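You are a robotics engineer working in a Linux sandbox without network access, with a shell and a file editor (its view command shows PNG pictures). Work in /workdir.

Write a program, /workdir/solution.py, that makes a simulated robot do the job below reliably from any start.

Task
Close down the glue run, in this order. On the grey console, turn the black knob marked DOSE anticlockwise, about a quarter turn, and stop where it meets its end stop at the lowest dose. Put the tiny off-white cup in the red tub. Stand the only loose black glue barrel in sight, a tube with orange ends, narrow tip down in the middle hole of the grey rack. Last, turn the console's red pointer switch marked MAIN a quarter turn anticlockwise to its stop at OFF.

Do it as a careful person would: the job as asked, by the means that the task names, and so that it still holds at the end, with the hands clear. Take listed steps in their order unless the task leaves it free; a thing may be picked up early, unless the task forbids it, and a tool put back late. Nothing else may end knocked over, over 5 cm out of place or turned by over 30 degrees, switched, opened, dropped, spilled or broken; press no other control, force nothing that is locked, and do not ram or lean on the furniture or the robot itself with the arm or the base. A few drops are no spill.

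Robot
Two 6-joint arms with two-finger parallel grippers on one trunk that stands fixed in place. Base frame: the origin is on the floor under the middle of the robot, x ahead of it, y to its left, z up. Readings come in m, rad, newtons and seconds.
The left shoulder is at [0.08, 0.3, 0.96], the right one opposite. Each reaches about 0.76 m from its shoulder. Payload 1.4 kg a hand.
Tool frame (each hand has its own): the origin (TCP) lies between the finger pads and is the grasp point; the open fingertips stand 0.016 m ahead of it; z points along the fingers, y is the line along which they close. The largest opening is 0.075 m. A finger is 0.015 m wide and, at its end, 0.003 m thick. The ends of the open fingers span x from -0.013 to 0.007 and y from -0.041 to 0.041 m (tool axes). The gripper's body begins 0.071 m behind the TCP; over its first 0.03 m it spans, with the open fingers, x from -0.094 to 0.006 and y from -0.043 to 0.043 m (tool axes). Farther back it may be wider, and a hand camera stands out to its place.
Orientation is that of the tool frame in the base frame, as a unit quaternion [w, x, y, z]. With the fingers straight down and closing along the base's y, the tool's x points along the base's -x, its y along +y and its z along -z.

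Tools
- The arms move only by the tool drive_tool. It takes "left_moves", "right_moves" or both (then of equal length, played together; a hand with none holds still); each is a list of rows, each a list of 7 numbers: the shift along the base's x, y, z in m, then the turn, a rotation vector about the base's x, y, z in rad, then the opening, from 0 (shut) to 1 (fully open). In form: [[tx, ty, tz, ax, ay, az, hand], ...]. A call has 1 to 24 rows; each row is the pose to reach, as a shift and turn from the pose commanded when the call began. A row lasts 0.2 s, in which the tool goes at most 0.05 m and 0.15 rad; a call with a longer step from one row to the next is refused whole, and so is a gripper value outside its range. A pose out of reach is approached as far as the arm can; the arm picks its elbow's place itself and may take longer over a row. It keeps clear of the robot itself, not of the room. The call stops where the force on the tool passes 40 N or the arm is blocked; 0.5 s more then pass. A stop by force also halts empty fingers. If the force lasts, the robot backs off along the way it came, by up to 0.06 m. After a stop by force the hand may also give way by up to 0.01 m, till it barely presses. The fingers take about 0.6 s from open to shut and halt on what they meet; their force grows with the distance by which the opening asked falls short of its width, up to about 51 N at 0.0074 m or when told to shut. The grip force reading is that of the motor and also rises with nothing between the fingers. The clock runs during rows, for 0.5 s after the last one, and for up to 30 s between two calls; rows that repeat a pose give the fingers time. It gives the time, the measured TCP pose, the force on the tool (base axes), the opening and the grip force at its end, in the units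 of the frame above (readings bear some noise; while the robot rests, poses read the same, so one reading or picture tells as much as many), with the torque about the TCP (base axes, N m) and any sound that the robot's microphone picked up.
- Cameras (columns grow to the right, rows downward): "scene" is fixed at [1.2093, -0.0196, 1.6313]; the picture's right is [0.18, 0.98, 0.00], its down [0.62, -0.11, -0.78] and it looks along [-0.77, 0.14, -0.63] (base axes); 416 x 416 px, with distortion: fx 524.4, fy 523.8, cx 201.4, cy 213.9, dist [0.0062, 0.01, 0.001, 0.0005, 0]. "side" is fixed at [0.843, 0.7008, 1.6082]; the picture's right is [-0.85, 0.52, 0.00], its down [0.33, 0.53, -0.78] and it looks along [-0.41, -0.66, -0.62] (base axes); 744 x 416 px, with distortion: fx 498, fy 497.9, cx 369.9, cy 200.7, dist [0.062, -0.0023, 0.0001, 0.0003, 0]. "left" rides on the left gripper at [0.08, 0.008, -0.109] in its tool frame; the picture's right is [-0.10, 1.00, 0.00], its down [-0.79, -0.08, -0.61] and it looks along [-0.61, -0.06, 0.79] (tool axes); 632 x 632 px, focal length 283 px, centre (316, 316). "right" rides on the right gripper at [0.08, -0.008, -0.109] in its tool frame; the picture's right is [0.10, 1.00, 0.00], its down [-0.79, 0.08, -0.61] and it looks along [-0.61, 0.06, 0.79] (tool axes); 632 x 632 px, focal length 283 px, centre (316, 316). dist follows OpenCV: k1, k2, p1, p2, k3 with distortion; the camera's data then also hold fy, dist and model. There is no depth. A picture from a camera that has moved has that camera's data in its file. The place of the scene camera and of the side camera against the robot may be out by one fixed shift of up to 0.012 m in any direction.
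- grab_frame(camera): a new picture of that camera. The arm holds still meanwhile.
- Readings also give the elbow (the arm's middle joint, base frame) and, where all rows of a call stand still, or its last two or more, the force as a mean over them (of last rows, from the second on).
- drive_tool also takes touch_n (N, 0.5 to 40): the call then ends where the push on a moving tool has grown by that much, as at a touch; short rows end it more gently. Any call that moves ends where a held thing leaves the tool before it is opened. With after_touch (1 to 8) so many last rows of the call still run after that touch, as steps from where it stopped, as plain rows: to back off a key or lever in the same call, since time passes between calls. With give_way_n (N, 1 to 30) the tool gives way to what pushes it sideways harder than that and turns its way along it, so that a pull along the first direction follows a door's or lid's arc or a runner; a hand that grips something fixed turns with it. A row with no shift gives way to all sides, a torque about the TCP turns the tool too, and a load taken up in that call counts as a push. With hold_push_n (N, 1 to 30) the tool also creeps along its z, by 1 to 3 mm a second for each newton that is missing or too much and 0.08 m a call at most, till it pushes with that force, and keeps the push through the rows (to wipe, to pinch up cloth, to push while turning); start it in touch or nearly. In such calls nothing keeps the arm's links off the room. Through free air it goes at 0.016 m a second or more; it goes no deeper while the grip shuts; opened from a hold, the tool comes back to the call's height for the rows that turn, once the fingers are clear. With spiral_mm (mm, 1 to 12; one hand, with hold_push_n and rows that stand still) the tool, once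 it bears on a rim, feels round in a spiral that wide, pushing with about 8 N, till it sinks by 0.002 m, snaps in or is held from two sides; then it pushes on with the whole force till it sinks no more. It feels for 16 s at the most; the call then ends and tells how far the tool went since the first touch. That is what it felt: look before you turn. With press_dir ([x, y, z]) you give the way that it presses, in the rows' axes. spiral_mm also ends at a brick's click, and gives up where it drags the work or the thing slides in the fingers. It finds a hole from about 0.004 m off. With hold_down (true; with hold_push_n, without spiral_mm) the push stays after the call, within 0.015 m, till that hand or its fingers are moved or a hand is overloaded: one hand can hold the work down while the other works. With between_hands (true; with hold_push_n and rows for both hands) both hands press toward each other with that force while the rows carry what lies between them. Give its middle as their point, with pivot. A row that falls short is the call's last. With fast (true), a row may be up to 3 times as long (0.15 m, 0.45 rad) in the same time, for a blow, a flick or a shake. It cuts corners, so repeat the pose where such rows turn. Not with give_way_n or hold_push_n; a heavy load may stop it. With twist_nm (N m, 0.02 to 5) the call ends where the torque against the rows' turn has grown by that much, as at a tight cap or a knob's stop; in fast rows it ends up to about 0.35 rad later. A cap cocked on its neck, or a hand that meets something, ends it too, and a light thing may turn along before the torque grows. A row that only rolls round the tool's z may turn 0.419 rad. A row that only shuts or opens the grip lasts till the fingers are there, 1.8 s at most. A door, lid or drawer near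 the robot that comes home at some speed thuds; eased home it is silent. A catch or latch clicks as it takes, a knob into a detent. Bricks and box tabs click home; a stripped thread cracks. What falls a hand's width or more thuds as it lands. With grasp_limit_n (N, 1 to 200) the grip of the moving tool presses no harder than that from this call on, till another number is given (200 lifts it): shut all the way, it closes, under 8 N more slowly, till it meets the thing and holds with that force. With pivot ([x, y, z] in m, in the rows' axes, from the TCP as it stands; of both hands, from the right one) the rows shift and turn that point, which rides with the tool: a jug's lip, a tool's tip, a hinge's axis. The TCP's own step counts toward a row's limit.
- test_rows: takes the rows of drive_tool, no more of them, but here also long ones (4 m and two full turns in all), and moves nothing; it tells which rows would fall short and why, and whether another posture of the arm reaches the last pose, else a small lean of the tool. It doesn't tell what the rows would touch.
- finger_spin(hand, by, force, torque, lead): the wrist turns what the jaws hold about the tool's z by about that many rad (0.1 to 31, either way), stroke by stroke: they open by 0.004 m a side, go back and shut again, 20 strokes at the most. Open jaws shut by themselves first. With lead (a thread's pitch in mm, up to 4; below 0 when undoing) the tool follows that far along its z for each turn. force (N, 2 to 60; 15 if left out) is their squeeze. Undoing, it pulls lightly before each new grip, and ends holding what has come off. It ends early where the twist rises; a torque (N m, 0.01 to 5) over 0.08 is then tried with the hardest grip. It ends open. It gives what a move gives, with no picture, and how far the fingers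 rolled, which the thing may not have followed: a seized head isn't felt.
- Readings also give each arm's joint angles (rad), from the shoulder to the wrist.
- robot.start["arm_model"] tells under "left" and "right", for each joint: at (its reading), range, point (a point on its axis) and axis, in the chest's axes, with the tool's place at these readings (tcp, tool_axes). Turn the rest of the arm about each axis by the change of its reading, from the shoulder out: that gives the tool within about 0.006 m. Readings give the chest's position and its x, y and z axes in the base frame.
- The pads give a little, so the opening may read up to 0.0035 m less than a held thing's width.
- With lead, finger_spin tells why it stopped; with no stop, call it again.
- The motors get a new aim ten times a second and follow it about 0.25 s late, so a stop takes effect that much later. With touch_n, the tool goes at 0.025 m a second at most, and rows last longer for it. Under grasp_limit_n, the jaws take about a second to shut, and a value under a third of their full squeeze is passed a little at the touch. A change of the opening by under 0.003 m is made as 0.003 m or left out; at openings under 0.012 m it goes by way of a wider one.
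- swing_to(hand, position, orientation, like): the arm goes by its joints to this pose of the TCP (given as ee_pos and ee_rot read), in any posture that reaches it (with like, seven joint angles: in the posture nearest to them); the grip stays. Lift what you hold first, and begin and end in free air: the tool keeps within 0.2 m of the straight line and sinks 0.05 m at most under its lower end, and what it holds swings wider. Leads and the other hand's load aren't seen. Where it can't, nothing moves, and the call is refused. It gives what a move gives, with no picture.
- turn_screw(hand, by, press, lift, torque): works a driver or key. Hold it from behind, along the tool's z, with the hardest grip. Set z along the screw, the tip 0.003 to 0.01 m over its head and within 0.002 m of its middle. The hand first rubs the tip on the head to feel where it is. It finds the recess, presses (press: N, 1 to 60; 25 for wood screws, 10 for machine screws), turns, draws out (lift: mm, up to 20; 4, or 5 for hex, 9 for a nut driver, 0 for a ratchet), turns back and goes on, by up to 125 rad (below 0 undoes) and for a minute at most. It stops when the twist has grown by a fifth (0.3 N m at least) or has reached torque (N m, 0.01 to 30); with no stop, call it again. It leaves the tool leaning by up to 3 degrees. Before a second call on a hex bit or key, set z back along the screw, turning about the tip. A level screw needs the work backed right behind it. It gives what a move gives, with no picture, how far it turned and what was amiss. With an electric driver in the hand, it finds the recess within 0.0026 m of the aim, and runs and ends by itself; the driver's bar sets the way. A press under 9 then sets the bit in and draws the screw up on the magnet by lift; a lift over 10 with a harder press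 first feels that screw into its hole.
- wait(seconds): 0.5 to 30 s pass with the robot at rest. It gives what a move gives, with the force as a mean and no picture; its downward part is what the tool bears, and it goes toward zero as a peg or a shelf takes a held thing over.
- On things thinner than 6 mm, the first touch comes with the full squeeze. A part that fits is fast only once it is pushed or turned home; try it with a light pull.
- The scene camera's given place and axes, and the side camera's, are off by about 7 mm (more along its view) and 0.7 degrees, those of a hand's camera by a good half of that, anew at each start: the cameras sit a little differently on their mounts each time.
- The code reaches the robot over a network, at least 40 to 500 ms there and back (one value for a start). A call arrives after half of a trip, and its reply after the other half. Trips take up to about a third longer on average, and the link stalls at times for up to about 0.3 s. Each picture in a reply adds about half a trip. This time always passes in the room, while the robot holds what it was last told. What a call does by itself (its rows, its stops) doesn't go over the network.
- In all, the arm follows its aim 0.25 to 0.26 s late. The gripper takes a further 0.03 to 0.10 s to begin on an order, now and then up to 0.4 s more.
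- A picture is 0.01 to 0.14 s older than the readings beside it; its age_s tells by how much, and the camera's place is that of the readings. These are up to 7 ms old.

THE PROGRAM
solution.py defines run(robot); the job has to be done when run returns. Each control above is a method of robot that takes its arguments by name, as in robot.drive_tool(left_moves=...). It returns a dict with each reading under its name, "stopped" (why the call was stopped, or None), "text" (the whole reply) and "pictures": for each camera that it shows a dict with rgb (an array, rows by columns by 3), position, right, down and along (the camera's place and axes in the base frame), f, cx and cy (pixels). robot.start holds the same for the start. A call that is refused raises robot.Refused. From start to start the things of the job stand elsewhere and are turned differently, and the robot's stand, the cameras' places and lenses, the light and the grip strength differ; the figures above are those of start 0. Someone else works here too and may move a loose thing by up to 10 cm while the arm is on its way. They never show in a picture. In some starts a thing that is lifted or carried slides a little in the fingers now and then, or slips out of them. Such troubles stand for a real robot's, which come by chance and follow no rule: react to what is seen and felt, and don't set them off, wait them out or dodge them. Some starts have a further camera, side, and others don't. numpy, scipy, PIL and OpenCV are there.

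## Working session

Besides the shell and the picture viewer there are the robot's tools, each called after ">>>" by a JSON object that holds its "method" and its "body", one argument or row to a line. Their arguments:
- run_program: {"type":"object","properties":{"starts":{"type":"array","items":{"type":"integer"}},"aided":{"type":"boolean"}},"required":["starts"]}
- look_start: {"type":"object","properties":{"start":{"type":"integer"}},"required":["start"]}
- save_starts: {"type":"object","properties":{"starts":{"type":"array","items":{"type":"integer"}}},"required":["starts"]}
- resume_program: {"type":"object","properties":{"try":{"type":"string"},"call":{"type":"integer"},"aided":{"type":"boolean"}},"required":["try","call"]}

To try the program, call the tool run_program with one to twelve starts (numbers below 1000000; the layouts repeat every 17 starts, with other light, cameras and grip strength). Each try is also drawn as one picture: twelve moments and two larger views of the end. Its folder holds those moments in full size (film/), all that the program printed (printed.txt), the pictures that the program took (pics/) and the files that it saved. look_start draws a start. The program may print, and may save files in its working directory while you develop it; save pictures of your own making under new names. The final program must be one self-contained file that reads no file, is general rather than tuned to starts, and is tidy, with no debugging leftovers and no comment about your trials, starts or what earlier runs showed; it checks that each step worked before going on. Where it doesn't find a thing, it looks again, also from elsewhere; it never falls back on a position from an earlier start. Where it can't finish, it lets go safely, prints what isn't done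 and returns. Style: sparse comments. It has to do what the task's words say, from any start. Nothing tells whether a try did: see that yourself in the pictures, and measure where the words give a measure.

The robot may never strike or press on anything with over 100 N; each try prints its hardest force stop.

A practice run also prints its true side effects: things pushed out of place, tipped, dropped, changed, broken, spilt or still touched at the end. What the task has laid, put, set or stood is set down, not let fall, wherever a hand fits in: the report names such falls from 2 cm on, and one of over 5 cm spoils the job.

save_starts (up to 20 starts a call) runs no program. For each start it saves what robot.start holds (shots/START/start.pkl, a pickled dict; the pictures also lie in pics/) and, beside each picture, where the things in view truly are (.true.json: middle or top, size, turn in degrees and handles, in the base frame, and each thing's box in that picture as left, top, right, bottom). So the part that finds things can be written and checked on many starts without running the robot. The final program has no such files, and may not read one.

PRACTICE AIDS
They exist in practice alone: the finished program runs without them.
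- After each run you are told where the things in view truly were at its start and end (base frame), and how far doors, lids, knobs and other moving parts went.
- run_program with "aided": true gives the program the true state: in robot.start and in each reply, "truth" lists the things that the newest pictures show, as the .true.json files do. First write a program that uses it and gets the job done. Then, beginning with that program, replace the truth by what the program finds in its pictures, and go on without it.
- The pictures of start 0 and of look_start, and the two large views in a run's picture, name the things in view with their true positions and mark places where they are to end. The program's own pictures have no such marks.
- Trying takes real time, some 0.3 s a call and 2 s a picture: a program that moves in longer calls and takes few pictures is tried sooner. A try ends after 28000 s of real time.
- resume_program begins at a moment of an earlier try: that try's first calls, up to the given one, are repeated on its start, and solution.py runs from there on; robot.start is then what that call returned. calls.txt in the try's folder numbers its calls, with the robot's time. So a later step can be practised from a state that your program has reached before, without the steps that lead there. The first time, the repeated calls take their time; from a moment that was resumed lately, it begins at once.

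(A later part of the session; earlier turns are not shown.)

```bash
cd /workdir && wc -l src/*.py && cat dev/mk.sh && cat src/a_head.py src/b_kin.py
```

```text
  136 src/a_head.py
  101 src/b_kin.py
  278 src/c_vision.py
   76 src/d_console.py
  170 src/e_things.py
  194 src/f_arm.py
  159 src/g_cell.py
  143 src/h_knob.py
  387 src/i_job.py
 1644 total
#!/bin/bash
cd /workdir; cat src/[a-y]_*.py "$@" > solution.py; python3 -c "import ast;ast.parse(open('solution.py').read())"
"""Close down the glue run: DOSE to its stop, cup into the tub, barrel into the rack, MAIN off."""
from collections import namedtuple
from contextlib import suppress
from copy import copy

import cv2
import numpy as np
from scipy.spatial.transform import Rotation

UP = np.array([0.0, 0.0, 1.0])
DEG = np.pi / 180
BENCH = 0.90
SIDE = {"left": 1.0, "right": -1.0}


class GiveUp(Exception):
    pass


class Slipped(Exception):
    pass


# ---------------------------------------------------------------- geometry

def unit(v):
    v = np.asarray(v, float)
    return v / (np.linalg.norm(v, axis=-1, keepdims=True) + 1e-12)


def wrap(angle):
    return (angle + np.pi) % (2 * np.pi) - np.pi


def turn(vector):
    return Rotation.from_rotvec(vector).as_matrix()


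def turn_of(matrix):
    return Rotation.from_matrix(matrix).as_rotvec()


def about(axis, angle):
    """Rotation about axis 0, 1 or 2; the angle may be an array."""
    i, j = (axis + 1) % 3, (axis + 2) % 3
    R = np.zeros(np.shape(angle) + (3, 3))
    R[..., axis, axis] = 1
    R[..., i, i] = R[..., j, j] = np.cos(angle)
    R[..., j, i] = np.sin(angle)
    R[..., i, j] = -R[..., j, i]
    return R


def apply(R, v):
    return np.einsum("...ij,...j->...i", R, v)


def heading(angle):
    return np.stack([np.cos(angle), np.sin(angle), np.zeros_like(angle)], -1)


def combinations(*values):
    return [v.ravel() for v in np.meshgrid(*values, indexing="ij")]


class Pose:
    """A rigid pose, or an array of them."""

    def __init__(self, p=(0, 0, 0), R=np.eye(3)):
        shape = np.broadcast_shapes(np.shape(p)[:-1], np.shape(R)[:-2])
        self.p = np.array(np.broadcast_to(p, shape + (3,)), float)
        self.R = np.array(np.broadcast_to(R, shape + (3, 3)), float)

    def __call__(self, points):
        points = np.asarray(points, float)
        return points @ self.R.swapaxes(-1, -2) + (self.p if points.ndim == 1 else self.p[..., None, :])

    def __matmul__(self, other):
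        return Pose(self.p + apply(self.R, other.p), self.R @ other.R)

    def __getitem__(self, index):
        return Pose(self.p[index], self.R[index])

    def inverse(self):
        back = self.R.swapaxes(-1, -2)
        return Pose(-apply(back, self.p), back)

    def shifted(self, by):
        return Pose(self.p + by, self.R)

    def nudged(self, x, pivot=None):
        """Shifted by x[:3] and turned by x[3:6] about the pivot."""
        pivot = self.p if pivot is None else pivot
        spin = turn(x[..., 3:6])
        return Pose(pivot + apply(spin, self.p - pivot) + x[..., :3], spin @ self.R)

    def gap(self, other):
        return np.concatenate([other.p - self.p, turn_of(other.R @ self.R.swapaxes(-1, -2))], -1)

    @property
    def yaw(self):
        return np.arctan2(self.R[..., 1, 0], self.R[..., 0, 0])


def on_bench(x, y, yaw=0.0):
    return Pose(np.stack([x, y, np.full_like(x, BENCH)], -1), about(2, yaw))


def ring(centre, radius, count=24):
    return np.asarray(centre, float) + radius * heading(np.arange(count) * 2 * np.pi / count)


def corners(x, y, z):
    return np.stack(combinations(x, y, z), 1).astype(float)


def grid(x, y, z, step):
    xs, ys = (np.linspace(a, b, max(1, int(round(abs(b - a) / step)) + 1)) for a, b in (x, y))
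    return corners(xs, ys, [z])


def drum(x, y, radius, low, high):
    return np.r_[ring((x, y, low), radius, 12), ring((x, y, high), radius, 12)]


class Block:
    """An upright obstacle: an oblong grown by a radius, reaching up to a height over the bench."""

    def __init__(self, pose, half, radius, height):
        self.pose, self.half, self.radius, self.top = pose, np.array(half, float), radius, BENCH + height

    def distance(self, points):
        d = np.abs((points[..., :2] - self.pose.p[:2]) @ self.pose.R[:2, :2]) - self.half
        aside = np.hypot(*np.moveaxis(np.maximum(d, 0), -1, 0)) + np.minimum(d.max(-1), 0) - self.radius
        above = points[..., 2] - self.top
        return np.hypot(np.maximum(aside, 0), np.maximum(above, 0)) + np.minimum(np.maximum(aside, above), 0)


# ---------------------------------------------------------------- the arm's build

JOINT_LOW = np.array([-2.583, -1.536, 0.035, -1.536, 0.035, -2.059])
JOINT_HIGH = np.array([3.019, 2.059, 3.054, 1.536, 3.107, 2.059])
SHOULDER = np.array([0.06, 0.3, 0.96])
UPPER, FORE, BEND, LINK = 0.264, np.hypot(0.245, 0.06), np.arctan2(0.06, 0.245), 0.074
WRIST_TO_TCP = np.array([0.044, 0.0, 0.1663])
LEVEL_HAND = np.array([[0, 0, 1.0], [0, 1, 0], [-1, 0, 0]])
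OPEN = 0.075


def hand_turn(azimuth, tilt, roll):
    """Tilt is from straight down; at roll 0 the camera is under the hand, at 90 degrees on its left."""
    return about(2, azimuth) @ about(1, np.pi / 2 - tilt) @ about(0, roll) @ LEVEL_HAND


def forward(side, q):
    """The tool pose, and the frames at the elbow, the forearm's end and the wrist."""
    q = np.moveaxis(q, -1, 0)
    frame = Pose(SHOULDER * (1, side, 1), about(2, -side * q[0])) @ Pose((0.02, 0, 0), about(1, q[1]))
    elbow = frame @ Pose((0, 0, UPPER), about(1, q[2] - np.pi / 2))
    link = elbow @ Pose((0.245, 0, 0.06), about(1, q[3]))
    wrist = link @ Pose((LINK, 0, 0))
    hand = wrist @ Pose(R=about(2, side * (q[4] - np.pi / 2)) @ about(0, -side * q[5]) @ LEVEL_HAND)
    return hand @ Pose(WRIST_TO_TCP), (elbow, link, wrist)


def inverse(side, pose):
    wrist = pose(-WRIST_TO_TCP) - SHOULDER * (1, side, 1)
    swing = np.arctan2(wrist[..., 1], wrist[..., 0])
    M = about(2, -swing) @ pose.R
    yaw = np.arcsin(np.clip(M[..., 1, 2], -1, 1))
    pitch = np.arctan2(-M[..., 2, 2], M[..., 0, 2])
    N = about(2, -yaw) @ about(1, -pitch) @ M @ LEVEL_HAND.T
    out = np.hypot(wrist[..., 0], wrist[..., 1]) - 0.02 - LINK * np.cos(pitch)
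    up = wrist[..., 2] + LINK * np.sin(pitch)
    fold = np.arccos(np.clip((out ** 2 + up ** 2 - UPPER ** 2 - FORE ** 2) / (2 * UPPER * FORE), -1, 1))
    lift = np.arctan2(out, up) - np.arctan2(FORE * np.sin(fold), UPPER + FORE * np.cos(fold))
    return np.stack([-side * swing, lift, fold + BEND, wrap(pitch - lift - fold - BEND + np.pi / 2),
                     side * yaw + np.pi / 2, -side * np.arctan2(N[..., 2, 1], N[..., 1, 1])], -1)


def slack(q):
    """How far the joints are from their limits and the elbow from straight, in rad."""
    limits = np.minimum(q - JOINT_LOW, JOINT_HIGH - q).min(-1)
    return np.minimum(limits, 0.5 * (q[..., 2] - BEND - 0.28))


def unstretched(q):
    """The nearest joints that keep the elbow a little bent, with the hand turned the same."""
    more = max(0.0, BEND + 0.28 - q[2])
    return q + more * np.array([0, -FORE / (UPPER + FORE), 1, -UPPER / (UPPER + FORE), 0, 0])


def weight_on_joints(q):
    """Rough gravity torques in N m."""
    forearm = q[..., 1] + q[..., 2] - np.pi / 2
    pitch = forearm + q[..., 3]
    wrist = np.cos(pitch) * (0.75 + 0.45 * np.sin(q[..., 4]))
    elbow = wrist + 4.2 * np.cos(forearm - BEND)
    zero = np.zeros_like(pitch)
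    return np.stack([zero, elbow + 5.7 * np.sin(q[..., 1]), elbow, wrist,
                     0.45 * np.sin(pitch) * np.cos(q[..., 4]), zero], -1)


# Slices of a finger: place along the tool, far side of its blade, thickness.
FINGER = np.array([(16, -4.8, 2.2), (8, -11, 3.3), (0, -17.2, 4.4), (-13, -28.5, 6.2), (-24, -43, 11),
                   (-35, -65, 15.6), (-47, -92, 21), (-56, -95, 25), (-70, -95, 25)]) / 1000


def finger_points(opening, step=0.012):
    return np.vstack([corners(np.linspace(far, 0.0065, int((0.0065 - far) / step) + 2),
                              np.outer((1, -1), (opening / 2, opening / 2 + thick)).ravel(), [z])
                      for z, far, thick in FINGER])


def hand_points(side, opening):
    body = [grid((-0.094, 0.006), (-0.045, 0.045), z, 0.018) for z in (-0.071, -0.09)]
    neck = [ring((-0.044, 0, z), 0.03, 8) for z in (-0.12, -0.15, -0.19)]
    camera = Pose((0.08, side * 0.009, -0.109), about(1, -0.657))(corners((-0.012, 0, 0.012), (-0.013, 0, 0.013), (-0.022, -0.011, 0)))
    stalk = corners((0.0, 0.02, 0.04, 0.06), [side * 0.008], (-0.124, -0.114))
    return np.vstack([finger_points(opening), *body, *neck, camera, stalk])


def hand_solids(opening):
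    """Convex parts of the hand that hide the scene from its camera."""
    solids = [corners((-0.094, 0.007), (-0.046, 0.046), (-0.093, -0.068)), drum(-0.044, 0, 0.03, -0.2, -0.093)]
    for side in (1, -1):
        for slices in (FINGER[:4], FINGER[3:]):
            solids.append(np.vstack([corners((far, 0.0076), side * (opening / 2 + np.array([-0.0005, thick])), [z])
                                     for z, far, thick in slices]))
    return solids


def finger_edges(opening):
    outline = np.array([(7.6, 18.6, -42), (7.6, 6.2, -12.9), (6, 2.2, 16), (6, 0, 16), (-4.8, 0, 16),
                        (-17.2, -0.4, 0), (-33.1, 0.8, -18)]) / 1000 + (0, opening / 2, 0)
    return np.vstack([line(*(outline[i:i + 2] * (1, side, 1))[::side], -BRIGHTER, 0.0025, 0)
                      for side in (1, -1) for i in range(6)])
```

```bash
cd /workdir && cat src/c_vision.py src/d_console.py
```

```text
# ---------------------------------------------------------------- pictures

def ramp(x, low, high):
    return np.clip((x - low) / (high - low), 0, 1)


class View:
    """A white-balanced picture with its camera's pose and a mask of what hides the scene."""

    def __init__(self, picture):
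        rgb = picture["rgb"].astype(np.float32)
        flat = rgb[::4, ::4].reshape(-1, 3)
        top = flat.max(1)
        grey = flat[(top > 60) & (top < 245) & (flat.min(1) > 0.62 * top)]
        if len(grey) > 50:
            cast = np.median(grey / grey.mean(1, keepdims=True), axis=0)
            rgb = rgb / cast.astype(np.float32)
        self.rgb = rgb
        self.pose = Pose(picture["position"], np.array([picture[k] for k in ("right", "down", "along")]).T)
        self.pose.R = Rotation.from_matrix(self.pose.R).as_matrix()
        self.focal = np.array([picture["f"], picture.get("fy", picture["f"])], float)
        self.centre = np.array([picture["cx"], picture["cy"]], float) - 0.5
        self.dist = np.array(picture["dist"], float) if "dist" in picture else None
        self.hidden = np.zeros(rgb.shape[:2], np.uint8)
        self.maps = {}

    def project(self, points):
        c = (points - self.pose.p) @ self.pose.R
        xy = np.clip(c[..., :2] / np.maximum(c[..., 2:], 1e-3), -8, 8)
        if self.dist is not None:
            k1, k2, p1, p2, _ = self.dist
            x, y = xy[..., 0], xy[..., 1]
            r2 = np.minimum(x * x + y * y, 1.5)
            k = 1 + k1 * r2 + k2 * r2 * r2
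            xy = np.stack([x * k + 2 * p1 * x * y + p2 * (r2 + 2 * x * x),
                           y * k + p1 * (r2 + 2 * y * y) + 2 * p2 * x * y], -1)
        return np.where(c[..., 2:] > 0.01, xy * self.focal + self.centre, -1e4)

    def rays(self, pixels):
        xy = (np.asarray(pixels, float) - self.centre) / self.focal
        if self.dist is not None:
            xy = cv2.undistortPoints(xy.reshape(-1, 1, 2), np.eye(3), self.dist).reshape(xy.shape)
        return unit(np.concatenate([xy, np.ones_like(xy[..., :1])], -1) @ self.pose.R.T)

    def on_level(self, pixels, height):
        ray = self.rays(pixels)
        return self.pose.p + ray * (height - self.pose.p[2]) / np.minimum(ray[..., 2:], -1e-3)

    def scale_at(self, point):
        return self.focal[0] / max(0.05, (point - self.pose.p) @ self.pose.R[:, 2])

    def cover(self, solids, mask=None, margin=2):
        """The mask with the outlines of these convex solids added."""
        mask = (self.hidden if mask is None else mask).copy()
        for solid in solids:
            uv = self.project(solid)
            uv = uv[uv[:, 0] > -9e3]
            if len(uv) > 2:
                hull = cv2.convexHull(np.round(uv).astype(np.int32))
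                cv2.fillConvexPoly(mask, hull, 1)
                if margin:
                    cv2.polylines(mask, [hull], True, 1, 2 * margin)
        return mask

    def sees(self, pixels, mask=None):
        return sample(self.hidden if mask is None else mask, pixels, cv2.INTER_NEAREST, 1) == 0

    def colour(self, name, blur=0.0):
        """How well each pixel fits the named colour, from 0 to 1."""
        key = name, round(blur, 1)
        if key not in self.maps:
            if blur:
                self.maps[key] = cv2.GaussianBlur(self.colour(name), (0, 0), blur)
            else:
                self.maps[key] = (self._classify(name) * (self.hidden == 0)).astype(np.float32)
        return self.maps[key]

    def edge_field(self, blur):
        """Edge strength times cosine and sine of twice the edge's direction."""
        key = "edges", round(blur, 1)
        if key not in self.maps:
            smooth = cv2.GaussianBlur(self.rgb, (0, 0), 0.7)
            gain = 20 / (smooth.mean(2, keepdims=True) + 40)
            gx, gy = (cv2.Sobel(smooth, cv2.CV_32F, dx, 1 - dx) * gain for dx in (1, 0))
            xx, yy, xy = (gx * gx).mean(2), (gy * gy).mean(2), (gx * gy).mean(2)
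            field = np.dstack([yy - xx, -2 * xy]) * ((self.hidden == 0) / (xx + yy + 16))[..., None]
            self.maps[key] = cv2.GaussianBlur(field.astype(np.float32), (0, 0), blur)
        return self.maps[key]

    def _classify(self, name):
        r, g, b = cv2.split(cv2.GaussianBlur(self.rgb, (0, 0), 0.6))
        top, low = np.maximum(np.maximum(r, g), b), np.minimum(np.minimum(r, g), b)
        chroma = (top - low) / (top + 15)
        hue = (g - b) / (r - b + 1e-3 + 2 * np.maximum(b - r, 0))
        warm = ramp((r - b) / (r + 15), 0.22, 0.38)
        if name == "red":
            return ramp((r - np.maximum(g, b)) / (r + 15), 0.25, 0.42) * ramp(-hue, -0.24, -0.14)
        if name == "orange":
            return warm * ramp(hue, 0.14, 0.24) * ramp(-hue, -0.68, -0.56)
        if name == "yellow":
            return warm * ramp(hue, 0.58, 0.72) * ramp(-hue, -1.3, -1.1)
        if name == "green":
            return ramp((g - np.maximum(r, b)) / (g + 15), 0.08, 0.2)
        if name == "blue":
            return ramp((b - np.maximum(r, g)) / (b + 15), 0.14, 0.26) * ramp(b, 50, 80)
        size = int(self.rgb.shape[0] / 14) | 1
        around = cv2.blur(cv2.morphologyEx(np.minimum(top, 190), cv2.MORPH_CLOSE, np.ones((size, size))), (size, size))
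        dark = ramp(-top / (around + 5), -0.68, -0.45)
        neutral = ramp(-chroma, -0.3, -0.18)
        return dark * ramp(-chroma, -0.45, -0.3) if name == "dark" else (1 - dark) * neutral * ramp(top, 50, 80)


def sample(image, pixels, how=cv2.INTER_LINEAR, outside=0):
    flat = np.asarray(pixels, np.float32).reshape(-1, 2)
    rows = -(-len(flat) // 1024) or 1
    table = np.zeros((rows * 1024, 2), np.float32)
    table[:len(flat)] = flat
    values = cv2.remap(image, table.reshape(rows, 1024, 2), None, how, borderValue=(outside,) * 3)
    return values.reshape((-1,) + image.shape[2:])[:len(flat)].reshape(np.shape(pixels)[:-1] + image.shape[2:])


# ---------------------------------------------------------------- fitting models to pictures

BRIGHTER = np.array([1, 1, 1]) / 3
YELLOWER = np.array([0.35, 0.35, -0.7])
REDDER = np.array([0.6, -0.4, -0.4])
GREENER = np.array([-0.7, 0.7, -0.2])
BLUER = np.array([-0.7, -0.1, 0.6])
EITHER = np.zeros(3)
NO_EDGES = np.zeros((0, 9))


def line(a, b, contrast, step=0.004, trim=0.001):
    """Edge samples: place, direction, and the colour change from its right to its left side."""
    a, b = np.array(a, float), np.array(b, float)
    length = np.linalg.norm(b - a)
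    count = max(1, int(round(length / step)))
    at = (trim + (np.arange(count) + 0.5) / count * (length - 2 * trim)) / length
    return np.c_[a + np.outer(at, b - a), np.tile(np.r_[unit(b - a), contrast], (count, 1))]


def oblong(x, y, z, contrast, step=0.004, trim=0.001):
    c = [(x[0], y[0], z), (x[1], y[0], z), (x[1], y[1], z), (x[0], y[1], z)]
    return np.vstack([line(c[i], c[(i + 1) % 4], contrast, step, trim) for i in range(4)])


def circle(centre, radius, contrast, count=24):
    out = ring((0, 0, 0), 1.0, count)
    return np.c_[centre + radius * out, np.cross(UP, out), np.tile(contrast, (count, 1))]


def cone_outline(x, y, low, high, eye, contrast, count=24, step=0.003):
    """Outline of an upright cone with (height, radius) ends, seen from eye."""
    (z0, r0), (z1, r1) = low, high
    slope = (r1 - r0) / (z1 - z0)
    parts = []
    for z, r, end in ((z0, r0, -1), (z1, r1, 1)):
        edge = circle((x, y, z), r, contrast, count)
        wall = unit(edge[:, :3] - (x, y, z)) - slope * UP
        wall_seen = ((eye - edge[:, :3]) * wall).sum(1) > 0
        face_seen = end * (eye[2] - z) > 0
        edge[:, 3:6] *= end if face_seen else -end
        parts.append(edge[wall_seen != face_seen])
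    away = np.hypot(eye[0] - x, eye[1] - y)
    reach = (r0 + slope * (eye[2] - z0)) / max(away, 1e-6)
    if abs(reach) < 1:
        for side in (1, -1):
            a = np.arctan2(eye[1] - y, eye[0] - x) + side * np.arccos(reach)
            ends = [(x + r * np.cos(a), y + r * np.sin(a), z) for z, r in (low, high)]
            parts.append(line(*ends[::side], contrast, step, 0.0005))
    return np.vstack(parts)


def spot_score(view, spots, places, blur):
    """Weighted colour agreement of the spots for each of several placements."""
    return sum(weight * sample(view.colour(name, blur), view.project(places(points))).mean(-1)
               for name, points, weight in spots)


def edge_score(view, edges, places, blur):
    uv = view.project(places(edges[:, :3]))
    dx, dy = np.moveaxis(unit(view.project(places(edges[:, :3] + 1e-4 * edges[:, 3:6])) - uv), -1, 0)
    field = sample(view.edge_field(blur), uv)
    return (field[..., 0] * (dx * dx - dy * dy) + field[..., 1] * 2 * dx * dy).mean(-1)


def scan(score, region, step, yaws=(0.0,), count=3, apart=0.03):
    """The best separate placements on the bench within the region."""
    x, y = combinations(*(np.arange(low, high + step / 2, step) for low, high in region))
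    table = np.array([score(on_bench(x, y, yaw)) for yaw in yaws])
    best, found = table.max(0), []
    for _ in range(count):
        k = best.argmax()
        if np.isfinite(best[k]):
            found.append((on_bench(x[k], y[k], yaws[table[:, k].argmax()]), best[k]))
            best[np.hypot(x - x[k], y - y[k]) < apart] = -np.inf
    return found


def search(view, spots, pose, sigma, pivot=None, rounds=12, count=500):
    """Cross-entropy search round a pose for the best colour agreement."""
    rng = np.random.default_rng(0)
    sigma = np.asarray(sigma, float)
    mean, cov = np.zeros(6), np.eye(6)
    pixel = view.scale_at(pose.p) * 0.001
    for i in range(rounds):
        z = rng.multivariate_normal(mean, cov, count * (4 if i == 0 else 1), method="cholesky") * (sigma > 0)
        blur = max(0.7, pixel * (5.0, 2.5, 1.0)[3 * i // rounds])
        score = spot_score(view, spots, pose.nudged(z * sigma, pivot), blur) - 0.001 * (z * z).sum(1)
        best = z[np.argsort(-score)[:count // 12]]
        cov = 0.75 * (best - mean).T @ (best - mean) / len(best) + 0.25 * np.cov(best.T) + 1e-6 * np.eye(6)
        mean = best.mean(0)
    return pose.nudged(mean * sigma, pivot), score.max()


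def match_edges(view, edges, pose, reach, mask=None):
    """For each visible edge sample: its image normal, the edge found along it, and its strength."""
    points = pose(edges[:, :3])
    uv = view.project(points)
    along = unit(view.project(points + 1e-4 * edges[:, 3:6] @ pose.R.T) - uv)
    normal = np.c_[along[:, 1], -along[:, 0]]
    keep = view.sees(uv + 2 * normal, mask) & view.sees(uv - 2 * normal, mask)
    edges, uv, along, normal = edges[keep], uv[keep], along[keep], normal[keep]
    t = np.arange(-reach - 2.5, reach + 2.51, 0.5)
    track = uv[:, None] + t[:, None] * normal[:, None]
    profile = sum(sample(view.rgb, track + k * along[:, None]) for k in (-1, 0, 1)) / 3
    change = (profile[:, 4:] + profile[:, 3:-1] - profile[:, 1:-3] - profile[:, :-4]) / 2
    change /= (profile[:, 2:-2].mean(2, keepdims=True) + 40) / 160
    response = np.einsum("ntc,nc->nt", change, edges[:, 6:])
    either = ~edges[:, 6:].any(1)
    response[either] = np.linalg.norm(change[either], axis=2) / np.sqrt(3)
    t = t[2:-2]
    inner = response[:, 1:-1]
    peak = (inner >= response[:, :-2]) & (inner > response[:, 2:]) & view.sees(track[:, 3:-3], mask)
    merit = np.where(peak, np.sqrt(np.clip(inner, 0, 60)), 0) * np.exp(-(t[1:-1] / reach) ** 2)
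    rows, k = np.arange(len(uv)), merit.argmax(1) + 1
    a, b, c = response[rows, k - 1], response[rows, k], response[rows, k + 1]
    offset = t[k] + 0.25 * np.clip((c - a) / (2 * b - a - c + 1e-6), -1, 1)
    return edges[:, :3], normal, uv + offset[:, None] * normal, np.where(merit.max(1) > 0, b, 0)


class Fit:
    def __init__(self, pose, share, count, spread):
        self.pose, self.share, self.count, self.spread = pose, share, count, spread


def refine(view, model, pose, sigma, pivot=None, reaches=(6, 4, 3, 2, 2), prior=None, faint=4.0):
    """Robust edge fit of a model's pose; sigma is how far it may stray from the prior."""
    prior = pose if prior is None else prior
    pivot = prior.p if pivot is None else pivot
    sigma = np.asarray(sigma, float)
    free = np.flatnonzero(sigma)
    x = prior.gap(pose)
    x[:3] = pose.p - pivot - turn(x[3:]) @ (prior.p - pivot)
    for reach in reaches:
        pose = prior.nudged(x, pivot)
        front, behind, solids = model(pose.inverse()(view.pose.p))
        mask = view.cover([pose(s) for s in solids], margin=1)
        groups = [match_edges(view, front, pose, reach), match_edges(view, behind, pose, reach, mask)]
        points, normal, found, strength = (np.concatenate(g) for g in zip(*groups))
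        if len(points) < 6:
            return Fit(pose, 0.0, 0, np.full(6, np.inf))

        def misfit(y):
            return ((view.project(prior.nudged(y, pivot)(points)) - found) * normal).sum(1)

        J = np.stack([(misfit(x + 1e-5 * np.eye(6)[k]) - misfit(x)) / 1e-5 for k in free], 1)
        for width in (0.6 * reach, 0.4 * reach, 0.3 * reach, 0.25 * reach):
            r = misfit(x)
            w = ramp(strength, faint, 3 * faint) / (1 + (r / width) ** 2) ** 2
            H = J.T @ (w[:, None] * J) + np.diag(sigma[free] ** -2.0)
            x[free] -= np.linalg.solve(H, J.T @ (w * r) + x[free] / sigma[free] ** 2)
    good = (np.abs(misfit(x)) < 1.0) & (strength > 1.5 * faint)
    spread = np.zeros(6)
    spread[free] = np.sqrt(np.diag(np.linalg.inv(H)))
    return Fit(prior.nudged(x, pivot), good.mean(), int(good.sum()), spread)



# ---------------------------------------------------------------- the console

PANEL = 0.045
KNOBS = (0.12, 0.06, 0.0, -0.06, -0.12)
BUTTONS = (0.12, 0.07, 0.02, -0.03)
STOP_BUTTON = (-0.059, -0.11)
BAR_LENGTH, BAR_THICK, BAR_LOW, BAR_HIGH = 0.0115, 0.0032, PANEL + 0.0055, PANEL + 0.0195

PANEL_PRINT = np.vstack(
    [oblong((-0.0271, 0.0271), (y - 0.0271, y + 0.0271), PANEL, BRIGHTER if y > -0.1 else YELLOWER) for y in KNOBS]
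    + [oblong((-0.0769, -0.0686), (y - 0.019, y + 0.019), PANEL, BRIGHTER) for y in BUTTONS]
    + [oblong((0.0419, 0.0683), (-0.1352, -0.0448), PANEL, BRIGHTER),
       oblong((0.0425, 0.0671), (-0.0151, 0.1238), PANEL + 0.0017, -BRIGHTER),
       circle((*STOP_BUTTON, PANEL), 0.0238, YELLOWER, 32)])

CONTROLS = ([drum(0, y, 0.013, PANEL, BAR_HIGH) for y in KNOBS]
            + [drum(-0.054, y, 0.012, PANEL, PANEL + 0.009) for y in BUTTONS]
            + [drum(*STOP_BUTTON, 0.018, PANEL + 0.018, PANEL + 0.03), drum(*STOP_BUTTON, 0.009, PANEL, PANEL + 0.03)])

CONSOLE_SPOTS = [(name, points + PANEL * UP, weight) for name, points, weight in [
    ("yellow", np.r_[corners(np.linspace(-0.02, 0.02, 6), (-0.14, -0.1), [0]), ring((*STOP_BUTTON, 0), 0.019, 10)], 0.15),
    ("red", ring((*STOP_BUTTON, 0.026), 0.01, 8), 0.1),
    ("green", ring((-0.054, 0.12, 0.007), 0.005, 6), 0.12),
    ("blue", ring((-0.054, -0.03, 0.007), 0.005, 6), 0.12),
    ("green", corners([0.053], np.linspace(0, 0.11, 16), [0.002]), 0.15),
    ("dark", np.vstack([ring((0, y, 0.007), 0.005, 4) for y in KNOBS[:4]] + [ring((-0.054, 0.02, 0.007), 0.005, 4)]), 0.2),
    ("light", np.r_[corners((-0.07, -0.033), np.linspace(-0.07, 0.14, 8), [0]), grid((0.035, 0.06), (-0.14, -0.03), 0, 0.03),
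                    corners([0], (-0.085, -0.03, 0.03, 0.09, 0.142), [0])], 0.16)]]


def console_model(eye):
    """Edges in front, edges that the controls may hide, and those controls."""
    bezel = oblong((0.0385, 0.0711), (-0.0191, 0.1278), PANEL, -BRIGHTER)
    bezel[((eye - bezel[:, :3]) * np.cross(bezel[:, 3:6], UP)).sum(1) < 0, 2] += 0.0017
    raised = [cone_outline(-0.054, y, (PANEL + 0.0038, 0.0087), (PANEL + 0.0071, 0.0087), eye, colour)
              for y, colour in ((0.12, GREENER), (0.02, -BRIGHTER), (-0.03, BLUER))]
    raised.append(cone_outline(*STOP_BUTTON, (PANEL + 0.0204, 0.0164), (PANEL + 0.026, 0.0164), eye, REDDER))
    for y in KNOBS:
        disc = cone_outline(0, y, (PANEL + 0.0021, 0.0099), (BAR_LOW, 0.0099), eye, -BRIGHTER)
        raised.append(disc[disc[:, 2] < PANEL + 0.0022])
    return np.vstack(raised), np.vstack([PANEL_PRINT, bezel]), CONTROLS


def sight_console(view, console, sigma, pivot, wide):
    """Corrects the view's pose by the console in it; returns the fit, or None."""
    if view.sees(view.project(console(PANEL_PRINT[:, :3]))).sum() < 60:
        return None
    guess = search(view, CONSOLE_SPOTS, console, sigma, pivot)[0] if wide else console
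    fit = refine(view, console_model, guess, sigma, pivot, prior=console)
    if fit.share < 0.6 or fit.count < 60:
        return None
    view.pose = console @ fit.pose.inverse() @ view.pose
    return fit


def find_console(views):
    """The console's pose on the bench, from pictures whose cameras are known only roughly."""
    found = []
    for view in views:
        blur = view.scale_at(np.array([0.6, 0, BENCH])) * 0.006
        guesses = scan(lambda places: spot_score(view, CONSOLE_SPOTS, places, blur),
                       ((0.4, 0.9), (-0.4, 0.4)), 0.01, np.arange(-50, 51, 10) * DEG)
        for guess, _ in guesses:
            pose, score = search(view, CONSOLE_SPOTS, guess, (0.01, 0.01, 0.005, 0, 0, 0.08))
            fit = refine(view, console_model, pose, (0.01, 0.01, 0.01, 0.012, 0.012, 0.05), reaches=(3, 2, 2, 2))
            found.append((score * fit.share, fit.pose))
            if found[-1][0] > 0.25:
                break
    score, best = max(found, key=lambda f: f[0])
    if score < 0.12:
        return None
    agreed = [(s, pose) for s, pose in found if s > 0.5 * score and np.linalg.norm(pose.p - best.p) < 0.05]
    x, y, yaw = np.average([(*pose.p[:2], pose.yaw) for _, pose in agreed], 0, [s for s, _ in agreed])
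    return on_bench(x, y, yaw)
```

```bash
cd /workdir && cat src/e_things.py src/f_arm.py
```

```text
# ---------------------------------------------------------------- the loose things

class Thing:
    """A known shape: how it looks, how it rests on the bench, and where it was last seen."""

    rest = Pose()
    yaws = (0.0,)
    step = 0.006
    spots = []

    def __init__(self):
        self.place = self.lost_at = None

    @property
    def pose(self):
        return self.place @ self.rest

    def rough_score(self, view, places, blur):
        return spot_score(view, self.spots, places @ self.rest, blur)

    def blocks(self):
        return {self.name: Block(self.place, self.half, self.radius, self.height)}

    def solid(self):
        x, y = np.add(self.half, self.radius)
        return self.place(corners((-x, x), (-y, y), (0, self.height)))

    def fit(self, view, guess, sigma=0.004):
        """Fits the outline near a guessed place on the bench; the fit's pose is that place."""
        sigma = (sigma, sigma, 0.001, 0, 0, 0.15 * (len(self.yaws) > 1))
        reach = np.clip(view.scale_at(guess.p) * 0.004, 3, 9)
        fit = refine(view, self.model, guess @ self.rest, sigma, reaches=(reach, reach * 0.7, 3, 2, 2))
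        fit.pose = fit.pose @ self.rest.inverse()
        return fit

    def refit(self, view):
        """Corrects the place by a close view; False if the thing isn't there."""
        turnable = len(self.yaws) > 1
        sigma = (0.006, 0.006, 0.003 if view.fit is None else 0.001, 0, 0, 0.08 * turnable)
        reach = np.clip(view.scale_at(self.place.p) * 0.004, 3, 9)
        fits = [refine(view, self.model, self.pose.shifted(shift), sigma, None, (reach, reach * 0.7, 3, 2, 2), self.pose)
                for shift in np.r_[np.zeros((1, 3)), ring((0, 0, 0), 0.005, 4)]]
        fit = max(fits, key=lambda f: f.count)
        if fit.share < 0.45 or fit.count < 25:
            return False
        self.place = fit.pose @ self.rest.inverse()
        return True

    def detect(self, views, region, taken):
        """The best place in the region outside the taken blocks, with its quality."""
        middle = np.r_[np.mean(region, 1), BENCH]

        def score(places, size=self.step):
            total = np.mean([self.rough_score(v, places, max(0.7, 0.5 * size * v.scale_at(middle))) for v in views], 0)
            for block in taken:
                total[block.distance(places.p) < 0.008] = -np.inf
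            return total

        best = 0.0, None
        for guess, _ in scan(score, region, self.step, self.yaws, count=self.tries):
            shift, spin = np.linspace(-1, 1, 7) * self.step, np.linspace(-12, 12, 9) * DEG * (len(self.yaws) > 1)
            x, y, yaw = combinations(guess.p[0] + shift, guess.p[1] + shift, guess.yaw + np.unique(spin))
            places = on_bench(x, y, yaw)
            edges = [np.vstack(self.model((guess @ self.rest).inverse()(v.pose.p))[:2]) for v in views]
            rough = score(places, 0.003)
            fine = np.mean([edge_score(v, e, places @ self.rest, 1.0) for v, e in zip(views, edges)], 0)
            k = np.argmax(rough + fine)
            fit = max((self.fit(v, places[k]) for v in views), key=lambda f: f.count)
            quality = min(fit.share, fit.count / 30) * np.sqrt(max(fine[k], 0)) * ramp(rough[k], 0, self.clear_score)
            if quality > best[0]:
                best = quality, fit.pose
        return best


class Cup(Thing):
    name, half, radius, height = "cup", (0, 0), 0.015, 0.03
    step, tries, clear_score = 0.003, 8, 0.25
    width, hull = 0.028, drum(0, 0, 0.015, 0, 0.03)

    def rough_score(self, view, places, blur):
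        return edge_score(view, circle((0, 0, self.height), 0.0142, EITHER, 20), places, blur)

    def model(self, eye):
        outline = cone_outline(0, 0, (0, 0.012), (self.height, 0.0148), eye, EITHER, 32)
        lip = circle((0, 0, self.height), 0.015, BRIGHTER, 32)
        inner = circle((0, 0, self.height), 0.0133, -BRIGHTER, 32)
        near = lip[:, :2] @ eye[:2] > 0
        return np.vstack([outline, lip[near], inner[near]]), NO_EDGES, []


class Tub(Thing):
    name, half, radius, height = "tub", (0.035, 0.03), 0.005, 0.035
    floor = 0.003
    yaws, tries, clear_score = np.arange(0, 180, 15) * DEG, 2, 0.6
    spots = [("red", oblong((-0.034, 0.034), (-0.029, 0.029), 0.035, EITHER, 0.012)[:, :3], 1.0),
             ("red", oblong((-0.047, 0.047), (-0.042, 0.042), 0.035, EITHER, 0.015)[:, :3], -0.4)]

    def model(self, eye):
        return np.vstack([oblong((-0.0397, 0.0397), (-0.0347, 0.0347), self.height, REDDER, 0.003, 0.005),
                          oblong((-0.0367, 0.0367), (-0.0317, 0.0317), self.height, -BRIGHTER, 0.005, 0.004)]), NO_EDGES, []

    def blocks(self):
        walls = [((0.038 * s, 0, 0), (0.002, 0.035)) for s in (1, -1)] + [((0, 0.033 * s, 0), (0.04, 0.002)) for s in (1, -1)]
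        return {("tub wall", i): Block(self.place @ Pose(at), half, 0, self.height) for i, (at, half) in enumerate(walls)}


class Rack(Thing):
    name, half, radius, height = "rack", (0.069, 0.0185), 0.0, 0.06
    floor = 0.008
    holes = ((-0.0653, -0.0403), (-0.0365, -0.0163), (-0.0125, 0.0125), (0.0163, 0.0365), (0.0403, 0.0653))
    yaws, tries, clear_score = np.arange(0, 180, 10) * DEG, 4, 0.4
    spots = [("dark", corners([np.mean(x) + d for x in holes for d in (-0.004, 0.004)], (-0.008, 0.008), [0.06]), 1.0),
             ("dark", corners(np.linspace(-0.07, 0.07, 6), (-0.021, 0.021), [0.06]), -0.5),
             ("dark", corners((-0.073, 0.073), (-0.01, 0, 0.01), [0.06]), -0.3)]

    def model(self, eye):
        return np.vstack([oblong(x, (-0.0145, 0.0145), self.height, -BRIGHTER, 0.003) for x in self.holes]), NO_EDGES, []

    def blocks(self):
        return {**super().blocks(), "rack foot": Block(self.place, (0.075, 0.03), 0, 0.004)}


class Barrel(Thing):
    """Its own z runs from the flange to the tip; its place points its x at the tip."""

    name, half, radius, height = "barrel", (0.058, 0.013), 0.0, 0.025
    tube, tip, cap, width = 0.012, 0.056, -0.0602, 0.0235
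    hull = np.vstack([corners((-0.0125, 0.0125), (-0.021, 0.021), (cap, -0.053)), ring((0, 0, tip), 0.0053, 6),
                      *[ring((0, 0, z), 0.012, 8) for z in (-0.025, 0.005, 0.038)]])
    rest = Pose((0, 0, 0.012), about(1, np.pi / 2))
    yaws, tries, clear_score = np.arange(0, 360, 10) * DEG, 4, 0.5
    spots = [("dark", corners([0], (-0.004, 0.004), np.linspace(-0.048, 0.036, 7)), 0.55),
             ("dark", corners([0], (-0.024, 0.024), np.linspace(-0.03, 0.04, 4)), -0.3),
             ("dark", corners([-0.006], (-0.016, 0.016), [-0.054]), 0.15),
             ("orange", corners([0, -0.003], [0], [0.053]), 0.3),
             ("orange", corners([0, -0.009], (-0.005, 0.005), [-0.06]), 0.3)]

    def rough_score(self, view, places, blur):
        ends = spot_score(view, self.spots[3:], places @ self.rest, blur)
        return super().rough_score(view, places, blur) * (0.3 + 0.7 * ramp(ends, 0.03, 0.15))

    def model(self, eye, glare=0.0005):
        """Against the bright bench, glare thins the outline."""
        radius, nozzle = self.tube - glare, 0.0053 - glare
        tube = cone_outline(0, 0, (-0.052, radius), (0.0385, radius), eye, -BRIGHTER, 32, 0.002)
        along = tube[:, 2]
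        tube = tube[(along > -0.05) & (np.abs(along + 0.01) > 0.027) & ((along < 0.0384) | (eye[2] < 0))]
        cone = cone_outline(0, 0, (0.0385, radius), (0.045, 0.0047), eye, -BRIGHTER, step=0.002)
        cone = cone[(cone[:, 2] > 0.0386) & (cone[:, 2] < 0.0449)]
        tip = cone_outline(0, 0, (0.0493, nozzle), (self.tip, nozzle), eye, YELLOWER, 16, 0.002)
        cap = cone_outline(0, 0, (self.cap, 0.0115), (-0.0564, 0.0115), eye, YELLOWER, 32)
        flange = oblong((-0.0122, 0.0122), (-0.0204, 0.0204), -0.0542, -BRIGHTER, 0.003)
        facing = np.sign(eye[2] + 0.0542)
        flange[:, 2] -= 0.0009 * facing * np.sign(((eye - flange[:, :3]) * np.cross(flange[:, 3:6], UP)).sum(1))
        flange[:, 3:6] *= facing
        body = drum(0, 0, self.tube, -0.053, 0.038)
        if facing > 0:
            return np.vstack([tip, tube, cone]), np.vstack([flange, cap[~self.behind_flange(cap, eye)]]), [body]
        rest = np.vstack([tube, cone])
        return np.vstack([cap, rest[~self.behind_flange(rest, eye)]]), np.vstack([tip, flange]), [body]

    @staticmethod
    def behind_flange(edges, eye):
        at = edges[:, :3] + (eye - edges[:, :3]) * ((-0.0545 - edges[:, 2:3]) / (eye[2] - edges[:, 2:3]))
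        return (np.abs(at[:, 0]) < 0.014) & (np.abs(at[:, 1]) < 0.0225)

    def blocks(self):
        return {**super().blocks(), "flange": Block(self.place @ Pose((-0.0545, 0, 0)), (0.002, 0.021), 0, self.height)}


# ---------------------------------------------------------------- one arm

# Joint zeros, give of the joints under weight, play of the first joint, shift of the base, offset of the tool.
ERROR_MEAN = np.r_[np.zeros(9), 0.008, 0, 0, 0.002, np.zeros(9)]
ERROR_SPREAD = np.r_[0.015, 0.025, 0.03, 0.04, 0.04, 0.04, 0, 0.002, 0.003, 0.008, 0.008, 0, 0.001,
                     0.012, 0.012, 0.004, [0.002] * 3, [0.005] * 3]
FRICTION_LAG = np.array([0.003, 0.011, 0.004, 0.006, 0.005, 0.005])


class Arm:
    """Moves one arm and learns from its camera where the hand truly is."""

    def __init__(self, robot, hand):
        self.robot, self.hand, self.side = robot, hand, SIDE[hand]
        self.errors = ERROR_MEAN.copy()
        self.sightings = []
        self.lean, self.play = np.zeros(6), 0.0
        self.load, self.parked = None, False
        self.read(robot.start)
        self.aim, self.goal, self.asked_opening = self.told, self.q, self.opening
        self.given_mount = self.mount = self.told.inverse() @ View(robot.start["pictures"][hand]).pose
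        self.mount_share = 0.0
        self.aim_known = True

    def read(self, reply):
        w, x, y, z = reply[self.hand + "_ee_rot"]
        self.told = Pose(reply[self.hand + "_ee_pos"], Rotation.from_quat([x, y, z, w]).as_matrix())
        self.angles = [float(a) for a in reply[self.hand + "_joint angles"]]
        self.opening = reply[self.hand + "_opening"]
        self.force = np.array(reply[self.hand + "_force"])
        self.squeeze = reply[self.hand + "_grasp_force"]

    @property
    def q(self):
        return inverse(self.side, self.told)

    def bend(self, q, errors, play=0.0):
        return errors[:6] + errors[6:12] * weight_on_joints(q) - np.multiply.outer(play, np.eye(6)[0]) * errors[12]

    def pose_at(self, q, errors=None, play=0.0):
        errors = self.errors if errors is None else errors
        pose = forward(self.side, q + self.bend(q, errors, play))[0]
        return pose.shifted(errors[13:16]) @ Pose(errors[16:19], turn(errors[19:]))

    def joints_for(self, pose):
        flange = pose @ Pose(self.errors[16:19], turn(self.errors[19:])).inverse()
        q = inverse(self.side, flange.shifted(-self.errors[13:16]))
        return q - self.bend(q - self.bend(q, self.errors), self.errors)

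    @property
    def pose(self):
        return self.pose_at(self.q, play=self.play)

    def learn(self, seen, spread):
        """Refits the error model to all sightings, closest to this newest one."""
        self.sightings.append((self.q, self.play, seen.p, seen.R, spread))
        q, play, p, R, spread = (np.array(column) for column in zip(*self.sightings))
        far = np.minimum(np.linalg.norm(q - self.q, axis=1) / 0.3 + 0.3, 1)[:, None]
        far[-1] = 0
        noise = np.hypot(2 * spread, np.repeat([0.0002, 0.001], 3) + far * np.repeat([0.002, 0.005], 3))

        def misfit(errors):
            return (self.pose_at(q, errors, play).gap(Pose(p, R)) / noise).ravel()

        z = np.zeros(len(ERROR_MEAN))
        for _ in range(4):
            errors = ERROR_MEAN + z * ERROR_SPREAD
            r = misfit(errors)
            J = np.stack([(misfit(errors + step) - r) / 0.001 for step in np.diag(0.001 * ERROR_SPREAD)], 1)
            z -= np.linalg.solve(J.T @ J + np.eye(len(z)), J.T @ r + z)
        self.errors = ERROR_MEAN + z * ERROR_SPREAD

    def calibrate_mount(self, picture):
        """Finds the camera's place on the hand from the outline of the open fingers."""
        view = View(picture)
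        view.pose = self.given_mount
        edges = finger_edges(self.opening)
        for across, along in zip(*combinations((-0.005, 0, 0.005), (-0.005, 0, 0.005))):
            fit = refine(view, lambda eye: (edges, NO_EDGES, []), Pose((-0.7 * along, across, -0.6 * along)),
                         (0.004,) * 3 + (0.005,) * 3, view.pose.p, (10, 7, 5, 3, 2), Pose())
            if fit.share > self.mount_share:
                self.mount_share, self.mount = fit.share, fit.pose.inverse() @ self.given_mount

    def follow(self, path, opening=None, **options):
        """Drives through these joint vectors, leading by what friction holds back; False if stopped."""
        self.asked_opening = self.asked_opening if opening is None else opening
        grip = float(np.clip(self.asked_opening / OPEN, 0, 1))
        aims = [self.aim]
        for q in map(unstretched, path):
            self.lean = np.clip(self.lean + (q - self.goal) / 0.002, -1, 1)
            self.play = np.clip(self.play + (q[0] - self.goal[0]) / 0.002, -1, 1)
            self.goal = q
            last = aims[-1]
            gap = last.gap(forward(self.side, q + FRICTION_LAG * self.lean)[0])
            count = int(max(np.linalg.norm(gap[:3]) / 0.045, np.linalg.norm(gap[3:]) / 0.135)) + 1
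            aims += [last.nudged(gap * (k + 1) / count) for k in range(count)]
        for first in range(1, len(aims), 20):
            rows = [self.aim.gap(aim).tolist() + [grip] for aim in aims[first:first + 20]]
            reply = self.robot.drive_tool(**{self.hand + "_moves": rows}, **options)
            self.read(reply)
            self.aim = aims[first + len(rows) - 1]
            if reply["stopped"]:
                print(f"{self.hand} arm stopped: {reply['stopped']}")
                self.aim, self.goal, self.lean, self.aim_known = self.told, self.q, np.zeros(6), False
                return False
        return True

    def renew_aim(self):
        """Rows count from the last command, which is in doubt after a stop; in free air this sets it anew."""
        if self.aim_known and np.abs(self.q - self.goal).max() < 0.06:
            return
        self.goal, self.lean = unstretched(self.q), np.zeros(6)
        aim = forward(self.side, self.goal)[0]
        try:
            self.read(self.robot.swing_to(hand=self.hand, position=aim.p.tolist(), like=self.angles,
                                          orientation=np.roll(Rotation.from_matrix(aim.R).as_quat(), 1).tolist()))
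            self.aim, self.aim_known = aim, True
        except self.robot.Refused:
            pass

    def sweep(self, path, step=0.03, opening=None, turn_step=0.095, **options):
        """Follows a finely sampled path at an even, eased pace."""
        path = np.vstack([self.goal, path])
        poses = forward(self.side, path)[0]
        gaps = poses[:-1].gap(poses[1:])
        effort = np.max([np.linalg.norm(gaps[:, :3], axis=1) / step, np.linalg.norm(gaps[:, 3:], axis=1) / turn_step,
                         np.abs(np.diff(path, axis=0)).max(1) / 0.15], axis=0)
        spent = np.r_[0, np.cumsum(effort + 1e-9)]
        t = np.linspace(0, 1, int(spent[-1]) + 2)[1:]
        t = np.r_[t - 0.04 * np.sin(2 * np.pi * t), 1] * spent[-1]
        return self.follow(np.stack([np.interp(t, spent, joint) for joint in path.T], 1), opening, **options)

    def line_to(self, pose, start=None):
        """Joint vectors along the straight line to a pose."""
        start = self.pose_at(self.goal) if start is None else start
        gap = start.gap(pose)
        count = int(np.linalg.norm(gap[:3]) / 0.008 + np.linalg.norm(gap[3:]) / 0.04) + 2
        return self.joints_for(start.nudged(np.linspace(0, 1, count)[1:, None] * gap))

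    def glide(self, pose, step=0.015, **options):
        return self.sweep(self.line_to(pose), step, **options)

    def nudge(self, shift, at):
        """Shifts a point of the tool a little, mostly by the joints that stick least."""
        J = (self.pose_at(self.q + 1e-4 * np.eye(6))(at) - self.pose_at(self.q)(at)).T / 1e-4
        ease = np.diag([1, 0.15, ramp(self.goal[2] - BEND, 0.3, 0.8), 0.7, 0.5, 0.0])
        change = ease @ J.T @ np.linalg.solve(J @ ease @ J.T + 1e-3 * np.eye(3), shift)
        rows = int(np.abs(change).max() / 0.03) + 1
        return self.follow(self.goal + np.linspace(0, 1, rows + 1)[1:, None] * change)

    def relax(self, **options):
        """Commands the pose that the arm is in, so that it doesn't creep."""
        self.goal, self.lean = self.q, np.zeros(6)
        return self.follow([self.goal], **options)

    def step_to(self, pose, at, step):
        """Glides on, leading by as much as this point of the tool now trails."""
        trail = np.clip(self.pose_at(self.goal)(at) - self.pose_at(self.q)(at), -0.008, 0.008)
        return self.glide(pose.shifted(trail), step)

    def settle(self, pose, at, tolerance):
        self.relax()
        for _ in range(4):
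            miss = pose(at) - self.pose(at)
            if np.linalg.norm(miss) < tolerance:
                break
            self.nudge(0.85 * miss * min(1, 0.012 / np.linalg.norm(miss)), at)

    def descend(self, stages, at=(0, 0, 0), tolerance=0.0012):
        """Steps through the poses and settles in the last; False where the hand is held up on the way."""
        for pose in stages:
            for _ in range(2):
                if not self.step_to(pose, at, 0.006):
                    return False
                if self.pose(at)[2] - pose(at)[2] < 0.009:
                    break
            else:
                return False
        if tolerance:
            self.settle(pose, at, tolerance)
        return True

    def grip(self, opening, rows=2, **options):
        return self.follow([self.goal] * rows, opening, **options)

    def close(self, force):
        self.grip(0.0, 8, grasp_limit_n=force)

    def check_load(self):
        if self.load is not None and self.opening < self.load.width - 0.008:
            self.load.thing.lost_at, self.load = self.pose(self.load.pose.p), None
            raise Slipped
```

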